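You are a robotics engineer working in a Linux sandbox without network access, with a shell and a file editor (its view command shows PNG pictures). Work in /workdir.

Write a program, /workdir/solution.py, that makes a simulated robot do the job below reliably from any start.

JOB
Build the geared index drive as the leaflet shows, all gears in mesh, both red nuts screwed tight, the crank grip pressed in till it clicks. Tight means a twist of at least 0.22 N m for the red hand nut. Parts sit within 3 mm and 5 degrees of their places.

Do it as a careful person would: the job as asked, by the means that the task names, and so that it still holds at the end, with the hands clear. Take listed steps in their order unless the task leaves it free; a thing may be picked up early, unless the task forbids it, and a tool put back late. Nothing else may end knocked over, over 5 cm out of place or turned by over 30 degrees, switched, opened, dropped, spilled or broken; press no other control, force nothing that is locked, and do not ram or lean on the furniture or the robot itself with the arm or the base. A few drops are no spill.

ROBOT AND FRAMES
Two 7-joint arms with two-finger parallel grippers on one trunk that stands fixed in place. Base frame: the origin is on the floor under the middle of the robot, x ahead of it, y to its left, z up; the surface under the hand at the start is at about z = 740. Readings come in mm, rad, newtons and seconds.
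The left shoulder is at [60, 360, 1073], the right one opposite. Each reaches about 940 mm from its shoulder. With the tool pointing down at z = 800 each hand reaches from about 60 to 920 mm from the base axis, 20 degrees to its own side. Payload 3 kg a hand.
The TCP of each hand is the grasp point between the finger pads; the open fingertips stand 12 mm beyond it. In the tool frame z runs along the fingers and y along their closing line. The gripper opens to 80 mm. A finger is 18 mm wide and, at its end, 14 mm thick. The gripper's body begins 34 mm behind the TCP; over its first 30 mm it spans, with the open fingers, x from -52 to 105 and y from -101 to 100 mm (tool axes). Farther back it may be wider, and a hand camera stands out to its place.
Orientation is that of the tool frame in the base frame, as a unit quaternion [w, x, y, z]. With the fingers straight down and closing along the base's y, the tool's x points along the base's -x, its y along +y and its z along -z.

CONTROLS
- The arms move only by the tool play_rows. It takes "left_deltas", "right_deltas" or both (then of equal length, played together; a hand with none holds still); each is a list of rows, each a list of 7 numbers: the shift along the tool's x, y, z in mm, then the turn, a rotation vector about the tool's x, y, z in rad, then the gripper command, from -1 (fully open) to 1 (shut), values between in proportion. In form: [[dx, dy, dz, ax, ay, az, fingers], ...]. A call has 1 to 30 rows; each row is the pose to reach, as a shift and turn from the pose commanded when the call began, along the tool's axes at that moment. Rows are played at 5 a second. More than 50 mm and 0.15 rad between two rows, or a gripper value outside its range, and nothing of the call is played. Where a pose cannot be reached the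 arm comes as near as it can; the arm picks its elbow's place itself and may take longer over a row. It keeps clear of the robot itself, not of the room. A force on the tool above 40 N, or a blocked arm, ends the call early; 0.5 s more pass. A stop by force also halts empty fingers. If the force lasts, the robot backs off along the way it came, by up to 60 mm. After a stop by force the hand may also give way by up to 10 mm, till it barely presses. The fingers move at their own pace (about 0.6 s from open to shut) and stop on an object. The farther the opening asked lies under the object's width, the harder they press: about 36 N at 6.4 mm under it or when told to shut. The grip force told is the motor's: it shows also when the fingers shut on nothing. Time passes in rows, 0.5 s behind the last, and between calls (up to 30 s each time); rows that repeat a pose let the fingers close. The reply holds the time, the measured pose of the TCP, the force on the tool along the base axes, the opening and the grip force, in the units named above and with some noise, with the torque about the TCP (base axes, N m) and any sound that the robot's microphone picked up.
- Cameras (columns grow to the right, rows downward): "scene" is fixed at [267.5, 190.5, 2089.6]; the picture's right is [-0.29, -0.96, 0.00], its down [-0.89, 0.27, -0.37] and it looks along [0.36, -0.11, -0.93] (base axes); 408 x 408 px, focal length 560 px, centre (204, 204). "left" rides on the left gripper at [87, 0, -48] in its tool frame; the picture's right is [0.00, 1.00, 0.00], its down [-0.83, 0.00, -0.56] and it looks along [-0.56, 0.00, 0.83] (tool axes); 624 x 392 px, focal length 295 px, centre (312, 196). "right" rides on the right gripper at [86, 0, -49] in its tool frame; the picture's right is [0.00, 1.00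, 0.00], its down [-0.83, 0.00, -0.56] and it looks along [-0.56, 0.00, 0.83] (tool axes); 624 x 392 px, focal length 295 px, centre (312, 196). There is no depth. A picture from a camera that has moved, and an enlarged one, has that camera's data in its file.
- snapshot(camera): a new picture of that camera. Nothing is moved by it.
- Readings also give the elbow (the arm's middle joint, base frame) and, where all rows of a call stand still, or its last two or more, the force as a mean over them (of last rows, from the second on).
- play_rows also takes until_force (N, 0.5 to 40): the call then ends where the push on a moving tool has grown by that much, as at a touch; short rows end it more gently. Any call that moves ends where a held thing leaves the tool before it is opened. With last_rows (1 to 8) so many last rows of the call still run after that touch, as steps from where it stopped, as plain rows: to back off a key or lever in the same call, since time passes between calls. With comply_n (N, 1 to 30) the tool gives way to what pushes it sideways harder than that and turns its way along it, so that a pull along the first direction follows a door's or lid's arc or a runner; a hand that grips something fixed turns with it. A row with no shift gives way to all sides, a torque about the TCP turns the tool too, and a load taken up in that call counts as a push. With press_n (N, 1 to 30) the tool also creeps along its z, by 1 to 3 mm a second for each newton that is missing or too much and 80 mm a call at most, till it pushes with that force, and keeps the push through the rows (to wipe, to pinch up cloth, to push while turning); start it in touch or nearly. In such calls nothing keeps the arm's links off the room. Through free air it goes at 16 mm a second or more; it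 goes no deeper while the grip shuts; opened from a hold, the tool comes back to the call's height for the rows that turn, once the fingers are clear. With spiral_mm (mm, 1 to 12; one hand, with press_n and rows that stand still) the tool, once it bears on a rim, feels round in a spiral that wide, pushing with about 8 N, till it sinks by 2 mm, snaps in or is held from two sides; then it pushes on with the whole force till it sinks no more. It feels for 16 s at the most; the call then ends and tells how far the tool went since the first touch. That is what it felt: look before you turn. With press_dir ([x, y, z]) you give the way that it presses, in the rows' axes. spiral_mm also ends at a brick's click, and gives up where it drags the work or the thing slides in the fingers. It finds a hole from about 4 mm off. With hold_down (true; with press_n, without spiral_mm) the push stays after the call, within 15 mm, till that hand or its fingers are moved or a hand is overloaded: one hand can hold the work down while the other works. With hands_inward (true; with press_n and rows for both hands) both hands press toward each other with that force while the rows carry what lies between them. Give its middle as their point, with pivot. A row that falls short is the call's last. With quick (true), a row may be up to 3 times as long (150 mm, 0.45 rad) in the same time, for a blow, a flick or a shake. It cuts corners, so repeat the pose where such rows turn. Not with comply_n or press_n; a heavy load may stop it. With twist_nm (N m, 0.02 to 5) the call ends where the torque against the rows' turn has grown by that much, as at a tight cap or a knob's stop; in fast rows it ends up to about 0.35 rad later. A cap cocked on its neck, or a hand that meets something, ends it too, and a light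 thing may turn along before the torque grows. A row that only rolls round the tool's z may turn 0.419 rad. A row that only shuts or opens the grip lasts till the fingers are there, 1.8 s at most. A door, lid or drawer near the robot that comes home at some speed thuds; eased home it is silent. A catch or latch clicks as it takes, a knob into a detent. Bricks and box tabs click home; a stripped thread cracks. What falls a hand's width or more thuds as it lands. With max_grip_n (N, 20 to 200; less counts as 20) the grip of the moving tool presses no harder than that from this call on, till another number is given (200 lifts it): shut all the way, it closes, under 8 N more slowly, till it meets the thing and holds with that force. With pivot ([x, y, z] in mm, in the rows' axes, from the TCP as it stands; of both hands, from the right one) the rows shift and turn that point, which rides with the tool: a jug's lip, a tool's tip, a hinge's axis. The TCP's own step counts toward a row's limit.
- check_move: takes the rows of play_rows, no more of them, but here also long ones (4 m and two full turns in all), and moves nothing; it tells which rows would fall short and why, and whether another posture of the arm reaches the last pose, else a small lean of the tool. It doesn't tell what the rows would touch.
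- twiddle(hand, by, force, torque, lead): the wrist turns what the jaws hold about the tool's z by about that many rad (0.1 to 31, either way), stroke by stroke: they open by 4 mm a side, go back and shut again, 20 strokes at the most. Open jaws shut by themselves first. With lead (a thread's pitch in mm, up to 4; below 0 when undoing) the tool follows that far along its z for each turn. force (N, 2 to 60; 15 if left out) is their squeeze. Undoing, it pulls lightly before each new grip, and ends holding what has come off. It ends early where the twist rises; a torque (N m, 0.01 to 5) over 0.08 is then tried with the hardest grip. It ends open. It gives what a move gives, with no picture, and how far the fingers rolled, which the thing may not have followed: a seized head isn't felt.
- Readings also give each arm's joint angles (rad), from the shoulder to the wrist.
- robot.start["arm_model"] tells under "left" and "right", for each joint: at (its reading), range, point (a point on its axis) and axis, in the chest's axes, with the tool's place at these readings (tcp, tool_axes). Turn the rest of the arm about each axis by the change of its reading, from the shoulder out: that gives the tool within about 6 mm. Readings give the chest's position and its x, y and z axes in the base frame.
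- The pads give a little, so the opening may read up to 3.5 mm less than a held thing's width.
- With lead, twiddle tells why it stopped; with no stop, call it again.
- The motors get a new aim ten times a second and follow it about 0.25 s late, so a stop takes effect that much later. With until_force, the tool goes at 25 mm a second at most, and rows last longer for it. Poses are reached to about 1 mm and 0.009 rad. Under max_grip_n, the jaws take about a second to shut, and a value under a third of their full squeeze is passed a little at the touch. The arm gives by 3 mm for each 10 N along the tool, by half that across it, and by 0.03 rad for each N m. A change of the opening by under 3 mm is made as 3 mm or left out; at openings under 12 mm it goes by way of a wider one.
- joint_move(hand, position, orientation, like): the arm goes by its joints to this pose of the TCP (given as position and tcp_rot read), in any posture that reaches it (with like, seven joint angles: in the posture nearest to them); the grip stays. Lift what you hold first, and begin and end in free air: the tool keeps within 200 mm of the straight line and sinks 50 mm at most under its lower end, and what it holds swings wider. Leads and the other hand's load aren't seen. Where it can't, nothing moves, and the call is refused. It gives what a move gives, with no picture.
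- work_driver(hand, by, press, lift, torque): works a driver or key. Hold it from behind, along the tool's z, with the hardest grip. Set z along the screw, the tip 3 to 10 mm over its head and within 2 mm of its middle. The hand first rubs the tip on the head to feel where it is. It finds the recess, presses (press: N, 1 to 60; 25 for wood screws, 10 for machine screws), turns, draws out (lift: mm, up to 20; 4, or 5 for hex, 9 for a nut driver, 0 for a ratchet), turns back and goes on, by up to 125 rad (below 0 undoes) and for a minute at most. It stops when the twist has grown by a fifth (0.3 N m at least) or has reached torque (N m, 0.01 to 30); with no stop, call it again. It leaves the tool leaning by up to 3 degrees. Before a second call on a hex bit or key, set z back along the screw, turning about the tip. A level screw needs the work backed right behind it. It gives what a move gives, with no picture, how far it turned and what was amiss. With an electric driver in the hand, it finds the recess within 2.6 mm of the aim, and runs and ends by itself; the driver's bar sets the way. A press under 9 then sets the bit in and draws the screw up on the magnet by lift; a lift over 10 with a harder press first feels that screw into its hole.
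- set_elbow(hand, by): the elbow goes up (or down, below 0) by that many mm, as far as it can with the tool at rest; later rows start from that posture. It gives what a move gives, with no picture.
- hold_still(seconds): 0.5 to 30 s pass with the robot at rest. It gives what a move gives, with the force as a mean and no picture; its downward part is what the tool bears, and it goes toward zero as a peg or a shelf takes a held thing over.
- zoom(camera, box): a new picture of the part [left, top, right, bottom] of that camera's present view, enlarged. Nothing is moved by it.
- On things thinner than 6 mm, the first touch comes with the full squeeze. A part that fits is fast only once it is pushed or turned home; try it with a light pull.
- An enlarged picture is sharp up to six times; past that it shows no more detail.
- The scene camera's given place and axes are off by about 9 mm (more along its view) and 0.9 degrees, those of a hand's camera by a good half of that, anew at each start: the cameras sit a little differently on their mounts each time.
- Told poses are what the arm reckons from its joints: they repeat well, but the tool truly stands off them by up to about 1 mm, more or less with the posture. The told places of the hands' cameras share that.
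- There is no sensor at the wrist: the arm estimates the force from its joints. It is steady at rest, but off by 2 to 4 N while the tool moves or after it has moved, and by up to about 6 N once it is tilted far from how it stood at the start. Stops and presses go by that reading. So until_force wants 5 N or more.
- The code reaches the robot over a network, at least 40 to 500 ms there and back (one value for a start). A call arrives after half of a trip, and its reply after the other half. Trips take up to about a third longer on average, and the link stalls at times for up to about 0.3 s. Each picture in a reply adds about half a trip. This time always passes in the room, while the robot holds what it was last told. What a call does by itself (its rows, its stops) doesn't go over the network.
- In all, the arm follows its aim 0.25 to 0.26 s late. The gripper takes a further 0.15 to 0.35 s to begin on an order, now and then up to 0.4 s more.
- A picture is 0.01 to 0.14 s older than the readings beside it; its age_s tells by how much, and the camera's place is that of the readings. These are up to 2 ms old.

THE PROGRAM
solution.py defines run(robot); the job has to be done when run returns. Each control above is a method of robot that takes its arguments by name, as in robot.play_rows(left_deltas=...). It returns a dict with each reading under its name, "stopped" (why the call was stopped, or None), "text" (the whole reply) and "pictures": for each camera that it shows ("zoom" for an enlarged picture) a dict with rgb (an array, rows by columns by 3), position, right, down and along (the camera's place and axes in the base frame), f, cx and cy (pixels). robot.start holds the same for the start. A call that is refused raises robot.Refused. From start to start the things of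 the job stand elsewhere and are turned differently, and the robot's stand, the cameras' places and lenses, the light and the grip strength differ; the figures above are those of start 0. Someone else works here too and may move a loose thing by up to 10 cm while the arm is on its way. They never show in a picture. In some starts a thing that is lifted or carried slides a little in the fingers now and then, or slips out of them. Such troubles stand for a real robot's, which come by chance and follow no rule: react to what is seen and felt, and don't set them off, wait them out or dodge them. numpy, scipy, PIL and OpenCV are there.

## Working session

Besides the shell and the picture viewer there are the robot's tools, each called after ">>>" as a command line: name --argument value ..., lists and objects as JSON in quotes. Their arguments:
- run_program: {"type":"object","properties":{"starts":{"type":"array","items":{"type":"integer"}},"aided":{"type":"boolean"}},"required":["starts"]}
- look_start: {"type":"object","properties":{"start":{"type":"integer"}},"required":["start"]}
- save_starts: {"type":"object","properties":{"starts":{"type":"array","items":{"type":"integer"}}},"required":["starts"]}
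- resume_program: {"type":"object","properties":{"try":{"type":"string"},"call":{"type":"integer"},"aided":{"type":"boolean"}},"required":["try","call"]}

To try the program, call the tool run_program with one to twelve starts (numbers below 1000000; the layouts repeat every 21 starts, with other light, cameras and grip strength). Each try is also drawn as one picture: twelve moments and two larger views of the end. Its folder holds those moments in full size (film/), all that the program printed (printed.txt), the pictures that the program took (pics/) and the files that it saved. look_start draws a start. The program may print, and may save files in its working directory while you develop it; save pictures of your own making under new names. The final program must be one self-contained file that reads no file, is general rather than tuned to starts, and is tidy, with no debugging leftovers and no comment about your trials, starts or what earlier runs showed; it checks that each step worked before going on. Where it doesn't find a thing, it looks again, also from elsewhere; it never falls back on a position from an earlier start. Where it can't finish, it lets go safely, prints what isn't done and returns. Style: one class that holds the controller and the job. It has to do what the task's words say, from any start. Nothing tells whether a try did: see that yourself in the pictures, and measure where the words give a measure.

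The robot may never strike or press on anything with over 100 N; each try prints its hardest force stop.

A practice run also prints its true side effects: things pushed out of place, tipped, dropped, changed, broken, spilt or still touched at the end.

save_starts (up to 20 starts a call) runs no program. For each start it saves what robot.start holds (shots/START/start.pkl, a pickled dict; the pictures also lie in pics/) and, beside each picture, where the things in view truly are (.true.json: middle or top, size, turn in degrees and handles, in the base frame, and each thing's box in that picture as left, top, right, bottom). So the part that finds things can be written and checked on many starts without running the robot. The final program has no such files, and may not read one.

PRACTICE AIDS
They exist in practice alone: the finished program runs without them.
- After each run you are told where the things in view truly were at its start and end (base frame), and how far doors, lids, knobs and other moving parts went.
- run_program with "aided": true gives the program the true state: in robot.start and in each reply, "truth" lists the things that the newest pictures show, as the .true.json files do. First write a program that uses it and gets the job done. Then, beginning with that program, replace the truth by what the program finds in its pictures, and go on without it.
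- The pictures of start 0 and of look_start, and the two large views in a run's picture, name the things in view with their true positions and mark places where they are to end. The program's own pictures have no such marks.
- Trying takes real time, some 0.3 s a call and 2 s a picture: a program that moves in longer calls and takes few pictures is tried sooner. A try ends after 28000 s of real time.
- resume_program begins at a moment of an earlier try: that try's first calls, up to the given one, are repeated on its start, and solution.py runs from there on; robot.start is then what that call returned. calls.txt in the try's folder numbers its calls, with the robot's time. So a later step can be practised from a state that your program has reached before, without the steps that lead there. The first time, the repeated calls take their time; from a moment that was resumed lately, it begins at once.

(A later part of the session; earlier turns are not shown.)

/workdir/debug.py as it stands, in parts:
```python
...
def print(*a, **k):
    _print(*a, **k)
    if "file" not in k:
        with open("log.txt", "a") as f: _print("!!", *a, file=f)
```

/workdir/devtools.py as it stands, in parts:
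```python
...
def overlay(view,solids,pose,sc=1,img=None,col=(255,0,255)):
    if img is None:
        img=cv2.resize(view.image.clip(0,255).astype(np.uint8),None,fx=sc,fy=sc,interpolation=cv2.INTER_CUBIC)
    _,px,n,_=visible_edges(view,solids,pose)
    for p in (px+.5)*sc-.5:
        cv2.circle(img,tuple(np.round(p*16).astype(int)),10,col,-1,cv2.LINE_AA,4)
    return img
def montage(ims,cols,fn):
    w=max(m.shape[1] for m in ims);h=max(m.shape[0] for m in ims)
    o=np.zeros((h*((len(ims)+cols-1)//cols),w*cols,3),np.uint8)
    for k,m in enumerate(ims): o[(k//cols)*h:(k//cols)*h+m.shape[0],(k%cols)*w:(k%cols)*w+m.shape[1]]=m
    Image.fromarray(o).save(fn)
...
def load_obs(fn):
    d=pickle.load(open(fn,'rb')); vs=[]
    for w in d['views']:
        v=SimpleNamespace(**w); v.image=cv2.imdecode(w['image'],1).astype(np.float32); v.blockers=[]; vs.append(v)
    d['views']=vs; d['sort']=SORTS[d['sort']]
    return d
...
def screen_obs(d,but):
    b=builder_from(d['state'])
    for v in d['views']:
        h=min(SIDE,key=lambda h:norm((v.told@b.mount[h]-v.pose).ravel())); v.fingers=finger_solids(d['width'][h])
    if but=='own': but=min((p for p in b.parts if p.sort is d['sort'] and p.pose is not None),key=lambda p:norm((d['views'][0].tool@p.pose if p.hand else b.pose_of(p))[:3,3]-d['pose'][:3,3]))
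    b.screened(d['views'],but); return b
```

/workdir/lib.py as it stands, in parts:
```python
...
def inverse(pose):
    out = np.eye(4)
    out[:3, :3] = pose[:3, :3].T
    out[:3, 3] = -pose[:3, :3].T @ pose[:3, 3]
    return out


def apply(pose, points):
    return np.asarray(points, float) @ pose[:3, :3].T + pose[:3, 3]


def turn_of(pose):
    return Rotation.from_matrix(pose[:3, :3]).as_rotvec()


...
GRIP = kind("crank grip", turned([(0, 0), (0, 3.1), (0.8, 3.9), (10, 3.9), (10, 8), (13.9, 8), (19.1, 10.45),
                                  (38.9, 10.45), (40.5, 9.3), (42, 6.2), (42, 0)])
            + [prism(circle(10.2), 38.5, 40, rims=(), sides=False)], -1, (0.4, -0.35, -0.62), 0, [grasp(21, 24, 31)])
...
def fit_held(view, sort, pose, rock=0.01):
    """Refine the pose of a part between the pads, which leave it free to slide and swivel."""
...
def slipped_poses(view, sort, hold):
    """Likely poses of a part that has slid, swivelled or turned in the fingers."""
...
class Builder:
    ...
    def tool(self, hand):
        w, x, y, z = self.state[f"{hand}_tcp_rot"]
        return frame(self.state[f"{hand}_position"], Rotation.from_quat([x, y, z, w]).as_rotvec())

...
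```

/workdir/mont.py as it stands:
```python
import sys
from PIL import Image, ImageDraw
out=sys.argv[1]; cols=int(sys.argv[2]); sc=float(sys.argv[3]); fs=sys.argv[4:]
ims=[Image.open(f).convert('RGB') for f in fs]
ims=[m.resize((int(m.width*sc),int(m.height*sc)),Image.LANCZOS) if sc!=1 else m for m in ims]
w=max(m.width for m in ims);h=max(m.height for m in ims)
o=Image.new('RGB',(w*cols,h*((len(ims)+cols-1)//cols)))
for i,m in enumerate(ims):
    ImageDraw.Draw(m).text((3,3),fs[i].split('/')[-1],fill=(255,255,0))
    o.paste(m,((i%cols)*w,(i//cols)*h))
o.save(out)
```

```bash
cd /workdir && awk '$1>=537 && $1<=557' runs/026_start111/trace.txt | cut -c1-330 | sed 's/q \[[^]]*\]//'; python mont.py /tmp/m.png 2 1 runs/026_start111/o06[1456]*.jpg; grep -h "pressed\|hold crank grip\|relocate crank arm\|ferry crank arm\|direct crank arm" runs/026_start1*/log.txt | cut -c1-200
```

```text
537 play_rows left 1390.6 [707.1, 405.7, 785.9] F [-0.8, -1.4, 1.2] M [0.12, -0.03, 0.1] w 19.9 22.5  (1, [0.0, 0.0, 0.0, 0.0, 0.0, 0.0, 1.0]) {} 
538 play_rows left 1392.4 [707.2, 405.3, 807.5] F [-0.8, -1.1, -0.9] M [0.02, -0.06, -0.07] w 19.9 21.4  (4, [0.0, -0.09, -22.0, 0.0, 0.0, 0.0, 1.0]) {} 
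539 play_rows left 1398.7 [686.3, 247.0, 830.9] F [-0.3, -1.0, 1.1] M [0.08, 0.03, 0.03] w 19.9 22.0  (22, [20.82, -158.25, -23.37, -0.0, 0.0, 0.22, 1.0]) {} 
540 play_rows left 1400.8 [678.1, 180.8, 862.7] F [0.1, -0.2, 0.6] M [0.01, 0.06, -0.02] w 19.9 22.2  (6, [-6.52, -66.25, -32.1, 0.0, 0.0, 0.03, 1.0]) {} 
541 hold_still right 1402.4 [650.2, -469.9, 1002.8] F [0.5, -0.6, 0.2] M [-0.08, 0.02, 0.07] w 47.4 0.1   {'seconds': 0.6} 
543 play_rows left 1405.3 [678.6, 180.7, 860.3] F [-0.6, -1.3, 0.5] M [0.2, 0.01, 0.09] w 19.9 22.6  (5, [-0.06, -0.16, 2.8, 0.0, -0.01, -0.0, 1.0]) {} 
544 hold_still right 1406.9 [650.2, -469.9, 1002.8] F [0.5, -0.5, 0.2] M [-0.07, 0.01, 0.06] w 47.4 0.0   {'seconds': 0.6} 
547 play_rows left 1410.0 [673.8, 180.6, 856.7] F [0.0, -0.4, 0.9] M [0.1, 0.07, -0.03] w 19.9 21.9  (1, [3.86, -1.1, 3.97, -0.03, -0.04, -0.0, 1.0]) {} 
548 play_rows left 1411.2 [675.5, 179.9, 851.7] F [-1.5, -0.9, 0.7] M [0.18, -0.02, -0.02] w 19.9 21.8  (1, [-0.45, -0.1, 5.3, -0.0, 0.0, -0.0, 1.0]) {} 
549 play_rows left 1412.5 [673.8, 180.7, 848.3] F [0.6, -0.5, 1.2] M [0.19, 0.21, 0.06] w 19.9 22.1  (1, [1.34, 0.22, 2.73, 0.0, -0.0, 0.0, 1.0]) {} 
550 play_rows left 1413.6 [674.3, 180.9, 847.3] F [-0.1, -1.1, 0.9] M [0.23, 0.14, 0.07] w 19.9 22.2  (1, [-0.57, -0.11, 1.41, -0.0, 0.0, -0.0, 1.0]) {} 
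551 play_rows left 1416.0 [674.3, 180.9, 841.0] F [-0.2, -0.9, 0.0] M [0.11, 0.0, 0.04] w 19.9 21.4  (7, [0.27, -0.15, 5.99, 0.0, 0.0, 0.0, 1.0]) {'until_force': 7} 
552 play_rows left 1418.1 [674.8, 181.7, 838.1] F [-1.2, -1.1, 1.7] M [0.19, -0.04, 0.09] w 19.9 21.7  (4, [0.34, -0.19, 7.56, 0.0, 0.0, 0.0, 1.0]) {'until_force': 9} stopped in row 4 (left hand): the force on the tool changed by as much
553 play_rows left 1421.7 [676.0, 181.4, 833.8] F [-0.9, 2.2, 11.2] M [0.22, -0.08, 0.02] w 19.9 22.0  (13, [0.0, -0.0, 0.0, 0.0, 0.0, 0.0, 1.0]) {'press_n': 13, 'press_dir': [0.04525491923053801, -0.02562203495005702, 0.9986468362792001]} 
554 play_rows left 1425.2 [673.9, 181.2, 822.1] F [-3.3, 0.7, 5.3] M [-0.04, -0.04, 0.02] w 19.9 21.9  (13, [0.0, -0.0, 0.0, 0.0, 0.0, 0.0, 1.0]) {'press_n': 16, 'press_dir': [0.04842202335883472, -0.032142653529280474, 0.9983096500975702]} 
555 play_rows left 1429.4 [674.6, 180.6, 866.8] F [-2.0, 0.1, 0.1] M [-0.02, -0.09, -0.07] w 19.9 22.2  (16, [-1.94, 1.15, -44.94, 0.0, 0.0, 0.0, 1.0]) {} 
556 play_rows left 1431.1 [674.2, 180.3, 890.5] F [-1.4, -0.5, -0.3] M [0.06, -0.03, -0.08] w 19.9 21.4  (4, [-1.1, 0.57, -24.07, -0.0, 0.0, 0.0, 1.0]) {} 
557 play_rows left 1434.0 [675.4, 181.1, 864.8] F [0.0, -0.7, 0.2] M [0.08, 0.07, 0.1] w 19.9 21.5  (7, [0.88, -0.28, 26.05, 0.0, 0.0, 0.0, 1.0]) {} 
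[359 597s]  ferry crank arm 8.48 8.48 left 12 <845.7 400.4 756.1 yaw -177.7 lean 168.0>
[362 604s] o043 relocate crank arm 0.89 <847.5 401.4 740.3 yaw -86.7 lean 0.0>
[537 1276s]  direct crank arm 6.62 left 0 <575.2 10.1 754.7 yaw 149.9 lean 180.0>
[541 1286s] o065 relocate crank arm 0.83 <574.0 10.2 740.4 yaw -120.0 lean 0.0>
[581 1347s] o071 hold crank grip 0.79 <679.7 181.4 824.0 yaw -30.6 lean 0.5> moved [ 0.12  0.16 -0.45] [-0.54 -0.38  0.  ] width 19.40
[588 1357s]  pressed 13 <680.6 181.3 829.0 yaw 164.7 lean 178.7> -2.88 [-3.4, 1.7, 12.4]
[589 1360s]  pressed 16 <680.8 181.5 827.9 yaw 164.5 lean 178.5> -3.98 [-3.7, 3.7, 15.3]
[413 837s]  ferry crank arm 3.13 3.13 left 0 <761.4 431.5 755.0 yaw 107.4 lean 180.0>
[416 845s] o051 relocate crank arm 0.94 <761.3 431.2 740.6 yaw -72.9 lean 0.0>
[686 1764s]  direct crank arm 11.87 left 0 <575.4 9.9 754.9 yaw 89.8 lean 180.0>
[690 1775s] o085 relocate crank arm 0.94 <575.4 9.3 740.2 yaw -0.4 lean 0.0>
[729 1842s] o091 hold crank grip 0.79 <682.4 179.5 823.1 yaw -14.9 lean 1.1> moved [-0.42  0.26 -0.24] [-0.03 -0.68  0.  ] width 19.60
[736 1855s]  pressed 13 <682.3 180.4 830.2 yaw 165.7 lean 179.1> -1.64 [-5.2, 5.7, 11.6]
[568 1318s]  ferry crank arm 13.41 13.41 left 22 <890.6 386.3 757.3 yaw 169.8 lean 158.0>
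[572 1326s] o070 relocate crank arm 0.89 <891.0 385.9 740.6 yaw -100.3 lean 0.0>
[587 1355s]  direct crank arm 6.62 left 0 <574.1 8.9 755.5 yaw 150.2 lean 180.0>
[590 1358s] o072 relocate crank arm 0.83 <573.4 9.2 740.3 yaw -119.9 lean 0.0>
[631 1420s] o078 hold crank grip 0.81 <679.7 178.3 825.3 yaw -14.5 lean 0.2> moved [-0.11 -0.25 -0.31] [-0.07 -0.44  0.  ] width 19.60
[638 1430s]  pressed 13 <681.7 179.5 830.4 yaw 165.4 lean 179.6> -2.91 [-2.8, 2.4, 12.8]
[362 599s]  ferry crank arm 4.19 4.19 left 0 <831.2 419.6 754.3 yaw -104.4 lean 180.0>
[366 609s] o043 relocate crank arm 0.85 <831.7 422.2 739.8 yaw -104.5 lean 0.0>
[340 562s]  ferry crank arm 3.08 3.08 left 0 <814.5 425.6 754.5 yaw -103.8 lean 180.0>
[344 572s] o041 relocate crank arm 0.83 <814.0 426.0 740.3 yaw -103.8 lean 0.0>
[490 1124s]  direct crank arm 8.13 left 0 <575.9 9.0 754.4 yaw -120.6 lean 180.0>
[494 1134s] o059 relocate crank arm 0.83 <576.0 8.3 740.3 yaw 149.4 lean 0.0>
[556 1234s] o068 hold crank grip 0.77 <680.6 179.1 823.7 yaw -60.6 lean 0.8> moved [-0.46  0.28 -0.43] [ 0.11 -0.53 -0.  ] width 19.60
[563 1244s]  pressed 13 <681.4 180.3 829.6 yaw 164.9 lean 179.6> -2.68 [0.6, 4.7, 12.5]
[564 1247s]  pressed 16 <682.2 181.2 826.9 yaw 164.9 lean 179.6> -5.38 [0.2, 6.1, 14.6]
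[487 1092s]  direct crank arm 6.24 left 0 <771.7 412.6 754.9 yaw -167.6 lean 180.0>
[491 1100s] o059 relocate crank arm 0.92 <771.5 412.5 740.9 yaw -77.5 lean 0.0>
[533 1165s] o065 hold crank grip 0.83 <680.6 177.8 823.5 yaw -14.0 lean 0.9> moved [-0.11  0.12 -0.36] [ 0.13 -0.65 -0.  ] width 19.70
[546 1183s]  pressed 13 <682.3 179.8 832.1 yaw 165.4 lean 179.7> 0.13 [-0.9, 0.3, 13.2]
[547 1186s]  pressed 16 <682.5 179.9 831.4 yaw 165.9 lean 179.8> -0.57 [-1.4, 1.6, 14.9]
[548 1189s]  pressed 20 <682.3 180.1 828.6 yaw 165.8 lean 179.5> -3.37 [-3.9, 2.6, 19.3]
[349 706s]  ferry crank arm 2.91 2.91 left 0 <825.4 405.4 754.2 yaw -115.9 lean 180.0>
[353 717s] o041 relocate crank arm 0.85 <825.5 405.3 740.2 yaw -115.5 lean 0.0>
[502 1326s]  direct crank arm 9.53 left 0 <574.8 11.1 754.1 yaw -120.2 lean 180.0>
[506 1337s] o059 relocate crank arm 0.82 <575.1 11.5 740.0 yaw 150.2 lean 0.0>
[546 1407s] o065 hold crank grip 0.71 <680.6 179.5 822.8 yaw -14.3 lean 3.0> moved [-1.75  0.01  1.56] [ 1.55  2.46 -0.  ] width 19.90
[553 1422s]  pressed 13 <676.0 181.4 833.8 yaw 165.9 lean 176.7> -0.63 [-0.9, 2.2, 11.2]
[554 1425s]  pressed 16 <673.9 181.2 822.1 yaw 165.9 lean 177.1> -12.33 [-3.3, 0.7, 5.3]
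[630 1615s] o075 hold crank grip 0.89 <571.4 14.0 763.6 yaw -29.9 lean 2.6> moved [ 3.15  0.78 -1.83] [-1.06  2.04  0.  ] width 19.90
[358 573s]  ferry crank arm 4.21 4.21 left 0 <775.0 411.3 754.5 yaw -103.9 lean 180.0>
[361 608s] o044 relocate crank arm 0.84 <775.4 411.5 740.3 yaw -103.9 lean 0.0>
[536 1231s]  direct crank arm 8.55 left 0 <575.1 10.1 754.5 yaw -120.3 lean 180.0>
[540 1240s] o065 relocate crank arm 0.84 <574.8 10.1 740.3 yaw 149.8 lean 0.0>
[579 1294s] o071 hold crank grip 0.88 <682.0 180.6 822.7 yaw -17.4 lean 0.6> moved [-0.89  0.04  0.37] [-0.22 -0.35  0.  ] width 19.70
[586 1304s]  pressed 13 <680.5 181.7 829.4 yaw 162.6 lean 179.3> -3.62 [-2.1, 1.0, 12.6]
[472 1105s]  ferry crank arm 27.81 27.81 left -38 <930.6 322.5 757.6 yaw 20.0 lean 142.0>
[477 1118s] o057 relocate crank arm 0.98 <931.7 321.7 740.1 yaw -68.4 lean 0.0>
[502 1163s]  direct crank arm 6.55 left 0 <574.5 13.6 754.6 yaw 30.2 lean 180.0>
[506 1190s] o061 relocate crank arm 0.99 <573.5 13.4 739.8 yaw -59.6 lean 0.0>
[546 1252s] o067 hold crank grip 0.70 <679.5 181.9 823.7 yaw -29.8 lean 0.6> moved [ 0.23  0.33 -0.62] [ 0.01 -0.42  0.  ] width 19.50
[553 1262s]  pressed 13 <680.5 180.9 828.8 yaw 166.0 lean 179.7> -2.44 [-4.5, -0.5, 11.4]
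[361 644s]  ferry crank arm 2.79 2.79 left 0 <790.5 355.2 754.2 yaw -114.0 lean 180.0>
[365 655s] o043 relocate crank arm 0.81 <788.7 354.0 739.9 yaw -114.1 lean 0.0>
[513 1233s]  direct crank arm 9.19 left 0 <573.5 6.9 754.0 yaw -120.0 lean 180.0>
[517 1243s] o061 relocate crank arm 0.84 <573.9 6.9 739.7 yaw 150.3 lean 0.0>
[557 1306s] o067 hold crank grip 0.77 <679.6 177.1 824.6 yaw -30.1 lean 0.9> moved [-0.27  0.29 -0.63] [-0.72 -0.67  0.  ] width 19.80
[564 1317s]  pressed 13 <680.2 178.7 829.6 yaw 165.2 lean 179.3> -3.13 [-3.1, 1.8, 14.7]
```

View /tmp/m.png

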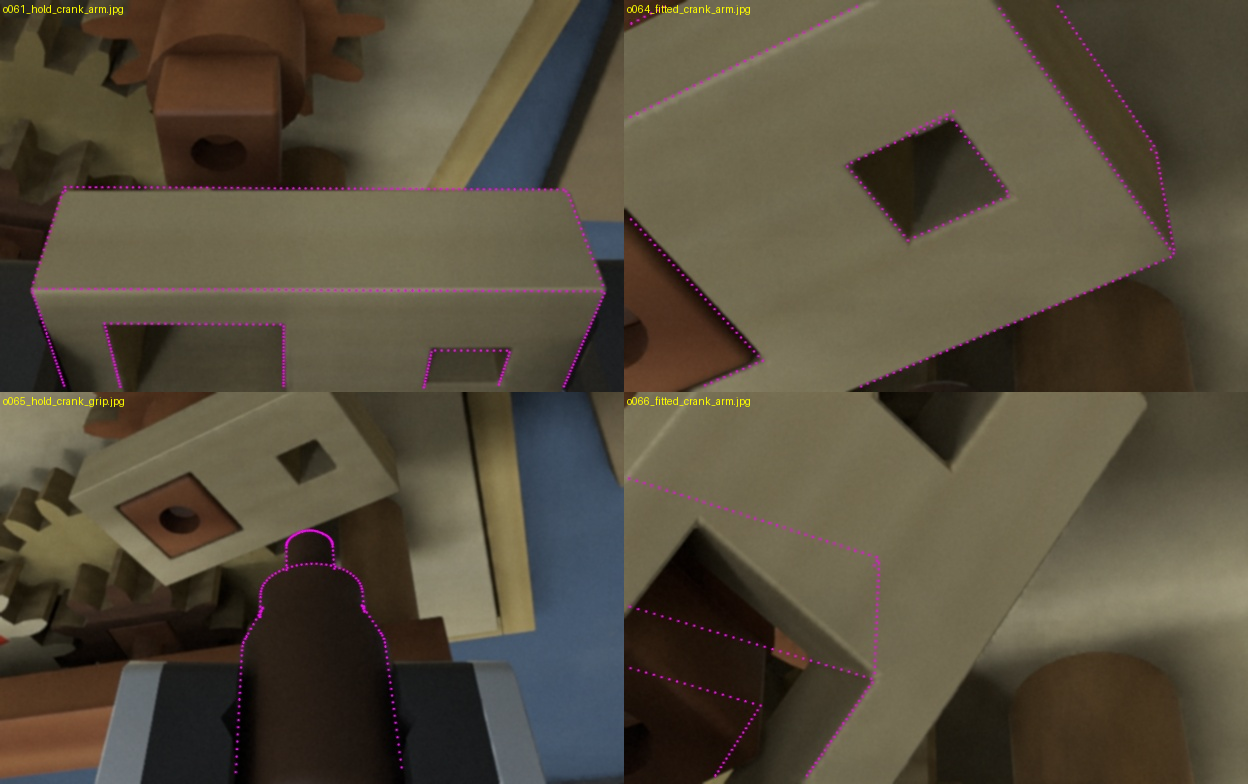

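```bash
cd /workdir && for s in 105 106 107 109 110 111 112 113 114; do echo == $s; awk '/hold crank grip/{f=1} f&&/pressed/{exit} f' runs/026_start$s/log.txt | grep "hold crank\|lowered\|eased\|lined" | cut -c1-170; done; cat t30.py; cat devtools.py
```

```text
== 105
[581 1347s] o071 hold crank grip 0.79 <679.7 181.4 824.0 yaw -30.6 lean 0.5> moved [ 0.12  0.16 -0.45] [-0.54 -0.38  0.  ] width 19.40
[585 1351s]  lined up [ 0.31 -0.34 12.12] [-0.07  0.22  0.29] short 0
[587 1354s]  lowered [ 0.61 -0.34  0.02] [-2.7, -0.6, 3.0] [-0.14, -0.14, -0.05]
== 106
[729 1842s] o091 hold crank grip 0.79 <682.4 179.5 823.1 yaw -14.9 lean 1.1> moved [-0.42  0.26 -0.24] [-0.03 -0.68  0.  ] width 19.60
[733 1848s]  lined up [ 0.84 -0.23 11.76] [0.07 0.23 0.18] short 0
[735 1852s]  lowered [0.44 0.67 6.16] [-0.5, 1.4, 1.4] [-0.25, 0.04, -0.02]
== 107
[631 1420s] o078 hold crank grip 0.81 <679.7 178.3 825.3 yaw -14.5 lean 0.2> moved [-0.11 -0.25 -0.31] [-0.07 -0.44  0.  ] width 19.60
[635 1423s]  lined up [-0.26 -0.44 12.49] [-0.04 -0.11  0.11] short 0
[637 1426s]  lowered [ 0.34  0.06 -0.81] [-0.7, 0.7, 2.0] [-0.18, -0.14, -0.05]
== 109
[556 1234s] o068 hold crank grip 0.77 <680.6 179.1 823.7 yaw -60.6 lean 0.8> moved [-0.46  0.28 -0.43] [ 0.11 -0.53 -0.  ] width 19.60
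[560 1238s]  lined up [ 0.27  0.03 13.12] [-0.12 -0.13 -0.18] short 0
[562 1241s]  lowered [0.37 0.03 0.42] [1.0, 3.6, 0.4] [-0.44, 0.1, 0.1]
== 110
[533 1165s] o065 hold crank grip 0.83 <680.6 177.8 823.5 yaw -14.0 lean 0.9> moved [-0.11  0.12 -0.36] [ 0.13 -0.65 -0.  ] width 19.70
[537 1168s]  lined up [ 0.46 -0.65 12.73] [-0.16  0.18 -0.19] short 0
[539 1172s]  lowered [1.66 0.15 7.73] [0.5, -0.3, 2.3] [0.16, -0.07, 0.01]
[541 1174s]  eased 0 [ 1.36 -0.65 12.83] <682.0 177.0 844.8 yaw 165.8 lean 179.4> [-0.2, -0.1, -1.6]
[542 1176s]  lowered [ 1.96 -0.05  7.73] [0.2, 0.3, 1.3] [0.03, -0.01, 0.09]
[544 1178s]  eased 1 [ 0.76  2.35 13.43] <681.4 180.0 845.4 yaw 165.8 lean 179.8> [0.4, -1.1, -1.1]
[545 1180s]  lowered [0.66 1.55 1.53] [-0.1, -1.0, 5.8] [-0.08, -0.04, 0.06]
== 111
[546 1407s] o065 hold crank grip 0.71 <680.6 179.5 822.8 yaw -14.3 lean 3.0> moved [-1.75  0.01  1.56] [ 1.55  2.46 -0.  ] width 19.90
[550 1414s]  lined up [-0.28  0.34 12.87] [ 0.11 -0.16  0.25] short 0
[552 1418s]  lowered [0.22 1.14 3.67] [-1.2, -1.1, 1.7] [0.19, -0.04, 0.09]
== 112
[579 1294s] o071 hold crank grip 0.88 <682.0 180.6 822.7 yaw -17.4 lean 0.6> moved [-0.89  0.04  0.37] [-0.22 -0.35  0.  ] width 19.70
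[583 1298s]  lined up [-0.95 -0.2  12.98] [-0.04  0.19 -0.43] short 0
[585 1301s]  lowered [ 0.05 -0.4  -0.22] [-1.3, 0.1, 2.8] [0.01, -0.09, 0.03]
== 113
[546 1252s] o067 hold crank grip 0.70 <679.5 181.9 823.7 yaw -29.8 lean 0.6> moved [ 0.23  0.33 -0.62] [ 0.01 -0.42  0.  ] width 19.50
[550 1255s]  lined up [ 0.45 -0.23 11.96] [ 0.07 -0.09  0.23] short 0
[552 1259s]  lowered [ 0.65 -0.43  0.06] [-2.1, -0.6, 5.1] [0.19, -0.06, 0.04]
== 114
[557 1306s] o067 hold crank grip 0.77 <679.6 177.1 824.6 yaw -30.1 lean 0.9> moved [-0.27  0.29 -0.63] [-0.72 -0.67  0.  ] width 19.80
[561 1310s]  lined up [-0.1   0.32 12.27] [ 0.04 -0.16 -0.09] short 0
[563 1314s]  lowered [ 0.4   0.62 -0.23] [-0.5, -1.3, 1.2] [0.19, -0.23, 0.44]
from devtools import *
import sys
ims=[]
for f in sys.argv[1:]:
    d=load_obs(f)
    for v in d['views'][:3]: ims.append(overlay(v,d['sort'].solids,d['pose']))
    ims+= [ims[-1]*0]*(3-len(d['views'][:3]))
montage(ims,3,'/tmp/m.png')
from lib import *
import pickle
from PIL import Image
np.set_printoptions(suppress=True,precision=3,linewidth=200)
def overlay(view,solids,pose,sc=1,img=None,col=(255,0,255)):
    if img is None:
        img=cv2.resize(view.image.clip(0,255).astype(np.uint8),None,fx=sc,fy=sc,interpolation=cv2.INTER_CUBIC)
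    _,px,n,_=visible_edges(view,solids,pose)
    for p in (px+.5)*sc-.5:
        cv2.circle(img,tuple(np.round(p*16).astype(int)),10,col,-1,cv2.LINE_AA,4)
    return img
def montage(ims,cols,fn):
    w=max(m.shape[1] for m in ims);h=max(m.shape[0] for m in ims)
    o=np.zeros((h*((len(ims)+cols-1)//cols),w*cols,3),np.uint8)
    for k,m in enumerate(ims): o[(k//cols)*h:(k//cols)*h+m.shape[0],(k%cols)*w:(k%cols)*w+m.shape[1]]=m
    Image.fromarray(o).save(fn)
def back(view,px,z):
    d=view.pose[:3,:3]@np.r_[(np.array(px)-view.centre)/view.f,1]; o=view.pose[:3,3]
    return o+d*(z-o[2])/d[2]
SORTS={k.name:k for k in (BASE,BOARD,WHITE_SPACER,BLUE_SPACER,MIDDLE_GEAR,CRANK_GEAR,PINION,INDEX_GEAR,PILLAR,BRIDGE,NUT,ARM,GRIP)}
def load_obs(fn):
    d=pickle.load(open(fn,'rb')); vs=[]
    for w in d['views']:
        v=SimpleNamespace(**w); v.image=cv2.imdecode(w['image'],1).astype(np.float32); v.blockers=[]; vs.append(v)
    d['views']=vs; d['sort']=SORTS[d['sort']]
    return d
def P(a): return f"<{a[0,3]:.2f} {a[1,3]:.2f} {a[2,3]:.2f} yaw {np.degrees(yaw_of(a)):.2f} lean {np.degrees(lean_of(a)):.2f}>"
def fit_shape(make, p0, sp, obs, reaches=(3,2,1,.6,.5), pose_sp=(1,1,.15,0,0,.03)):
    """obs: list of (views, pose). make(p)->solids with a constant number of edge samples locally"""
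    p=np.array(p0,float); sp=np.array(sp,float); poses=[o[1].copy() for o in obs]; ps=np.array(pose_sp,float)
    X=np.zeros((len(obs),6)); z=np.zeros(len(p))
    for reach in reaches:
        rows=[];ms=[];ws=[];sc=[]
        sol=make(p); alt=[make(p+d) for d in np.diag(np.full(len(p),.05))]
        for k,(vs,P0) in enumerate(obs):
            pose=P0@frame(X[k,:3]*ps[:3],X[k,3:]*ps[3:])
            for v in vs:
                pts,px,n,_=visible_edges(v,sol,pose)
                if len(pts)<8: continue
                eye=apply(inverse(pose),v.pose[:3,3]); per=v.f/np.median(apply(inverse(v.pose),apply(pose,pts))[:,2])
                w=int(np.clip(round(reach*per),2,60)); off,wt=nearest_edges(v,px,n,w)
                J=np.zeros((len(pts),len(p)+6*len(obs)))
                from scipy.spatial import cKDTree
                for j,a in enumerate(alt):
                    q,_=edges_of(a,eye,0.03); i=cKDTree(q).query(pts)[1]
                    q0,_=edges_of(sol,eye,0.03); i0=cKDTree(q0).query(pts)[1]
                    J[:,j]=((project(v,apply(pose,q[i]))-project(v,apply(pose,q0[i0])))*n).sum(1)/.05*sp[j]
                for j in range(6):
                    d=np.zeros(6); d[j]=1e-3*ps[j]
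                    J[:,len(p)+6*k+j]=((project(v,apply(pose@frame(d[:3],d[3:]),pts))-px)*n).sum(1)*1e3
                rows.append(J);ms.append(off);ws.append(wt);sc.append(np.full(len(pts),.3*w))
        J=np.vstack(rows);m=np.concatenate(ms);wt=np.concatenate(ws);s=np.concatenate(sc)
        cur=np.r_[z,X.ravel()]; st=np.zeros(J.shape[1])
        for _ in range(6):
            w=wt/(1+((m-J@st)/s)**2)**2/(2*s)**2
            st=np.linalg.solve((J.T*w)@J+np.eye(len(st)),J.T@(w*m)-cur)
        cur+=st; z=cur[:len(p)]; X=cur[len(p):].reshape(-1,6); p=np.array(p0)+z*sp
        print(reach,p.round(2),np.mean((np.abs(m-J@st)<1.6*s)*np.minimum(1,2*wt)).round(2))
    return p,[o[1]@frame(X[k,:3]*ps[:3],X[k,3:]*ps[3:]) for k,o in enumerate(obs)]
import json
def load_pic(fn):
    j=json.load(open(fn[:-4]+'.json')); 
    p=dict(j); p['rgb']=np.array(Image.open(fn).convert('RGB'))
    return p
def builder_from(state,width=None,start=0):
    s0=pickle.load(open(f'shots/{start}/start.pkl','rb'))
    b=Builder(SimpleNamespace(start=s0)); b.note=lambda *a,**k:None
    for k,v in state.items():
        if k not in('parts','n'): setattr(b,k,v)
    for p,q in zip(b.parts+[b.board],state['parts']): vars(p).update(q)
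    return b
def screen_obs(d,but):
    b=builder_from(d['state'])
    for v in d['views']:
        h=min(SIDE,key=lambda h:norm((v.told@b.mount[h]-v.pose).ravel())); v.fingers=finger_solids(d['width'][h])
    if but=='own': but=min((p for p in b.parts if p.sort is d['sort'] and p.pose is not None),key=lambda p:norm((d['views'][0].tool@p.pose if p.hand else b.pose_of(p))[:3,3]-d['pose'][:3,3]))
    b.screened(d['views'],but); return b
```

```bash
cd /workdir && cat > t38.py <<'E'
from devtools import *
import glob
d=load_obs('runs/026_start111/o065_hold_crank_grip.pkl'); b=screen_obs(d,'own'); v=d['views'][0]; part=b.parts[-1]
ims=[]
g=v.tool@part.pose
def show(name,pose,share):
    h=inverse(v.tool)@pose
    print(name,f'{share:.2f}',(h-part.pose)[:3,3].round(2),np.degrees(turn_of(h@inverse(part.pose))).round(1),apply(pose,GRIP.middle).round(1))
    im=(255*(v.image/255)**0.45).astype(np.uint8)
    ims.append(overlay(v,GRIP.solids,pose,1,im.copy()))
show('prior',g,0)
show('first',*fit_held(v,GRIP,g))
show('rock',*fit_held(v,GRIP,g,0.05))
for q in slipped_poses(v,GRIP,part.pose): show('slip',*fit_held(v,GRIP,q,0.05))
montage([cv2.resize(i[100:,160:470],None,fx=1.5,fy=1.5) for i in ims[:6]],3,'/tmp/m.png')
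E
python t38.py
```

```text
Traceback (most recent call last):
  File "/workdir/t38.py", line 3, in <module>
    d=load_obs('runs/026_start111/o065_hold_crank_grip.pkl'); b=screen_obs(d,'own'); v=d['views'][0]; part=b.parts[-1]
  File "/workdir/devtools.py", line 22, in load_obs
    d=pickle.load(open(fn,'rb')); vs=[]
                  ~~~~^^^^^^^^^
FileNotFoundError: [Errno 2] No such file or directory: 'runs/026_start111/o065_hold_crank_grip.pkl'
```

View /tmp/m.png

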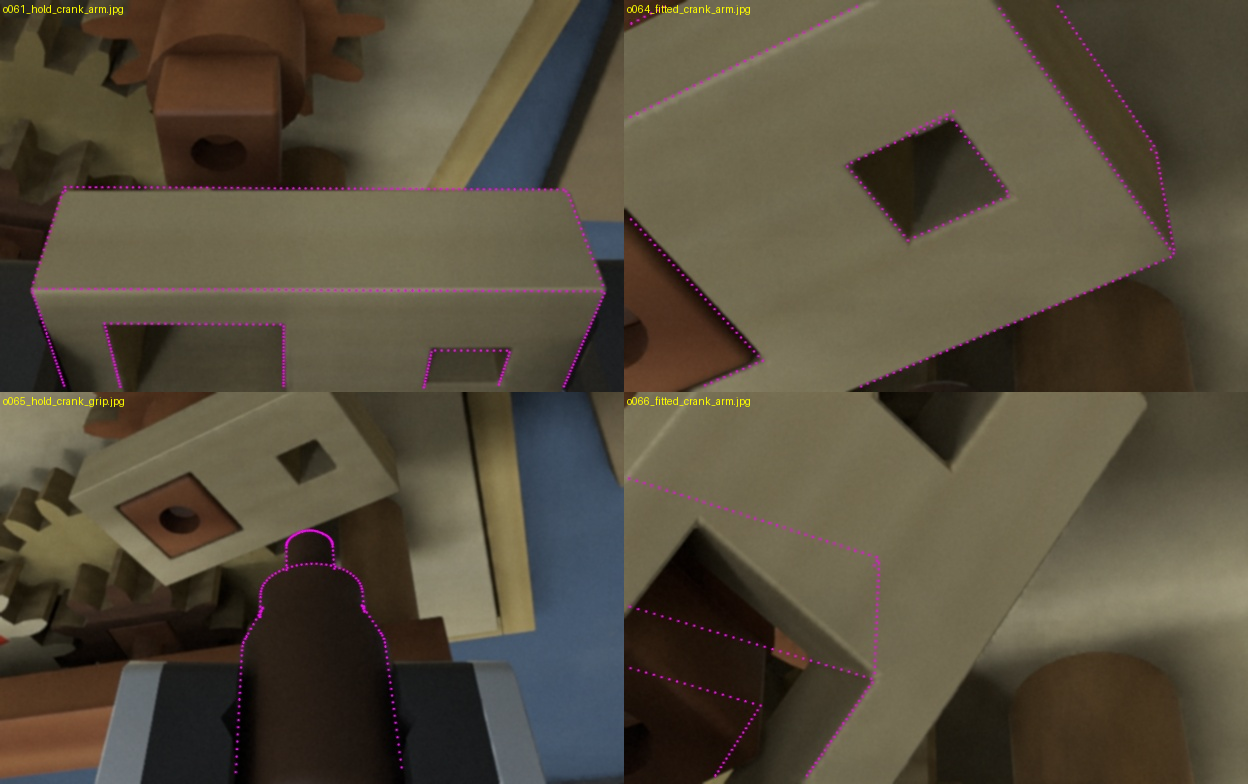

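```bash
cd /workdir && sed -i 's/o065_hold_crank_grip.pkl/o065.pkl/' t38.py && python t38.py
```

```text
prior 0.00 [ 0. -0. -0.] [-0.  0. -0.] [678.9 180.1 844.3]
first 0.64 [ 0.82  0.25 -0.41] [ 0.3  2.7 -0. ] [679.1 180.4 844.7]
rock 0.73 [ 0.85 -0.03 -0.74] [1.3 1.5 0. ] [678.7 180.5 845.1]
slip 0.62 [-4.43  0.69  4.48] [-0.8  5.4 -0. ] [685.1 178.9 839.8]
slip 0.53 [-5.06  1.01  5.28] [-1.6  6.8 -0.1] [686.2 178.6 838.9]
slip 0.73 [-1.74 -0.02  1.53] [ 1.7  2.4 -0. ] [681.6 180.  842.8]
slip 0.29 [-4.32  1.11  5.6 ] [-2.1 10.6 -0.2] [686.8 178.4 838.4]
slip 0.69 [-1.62 -0.05  1.25] [ 1.6  1.3 -0.1] [681.1 180.  843.1]
slip 0.32 [-1.5   0.82  4.65] [-1.5 16.1 -0.2] [685.8 178.6 838.9]
slip 0.44 [-21.17   1.19   4.61] [ -1.3 -39.7   0.5] [687.3 178.7 835.1]
slip 0.46 [-20.09   0.79   6.23] [ -0.4 -34.6   0.1] [687.6 178.5 834.6]
```

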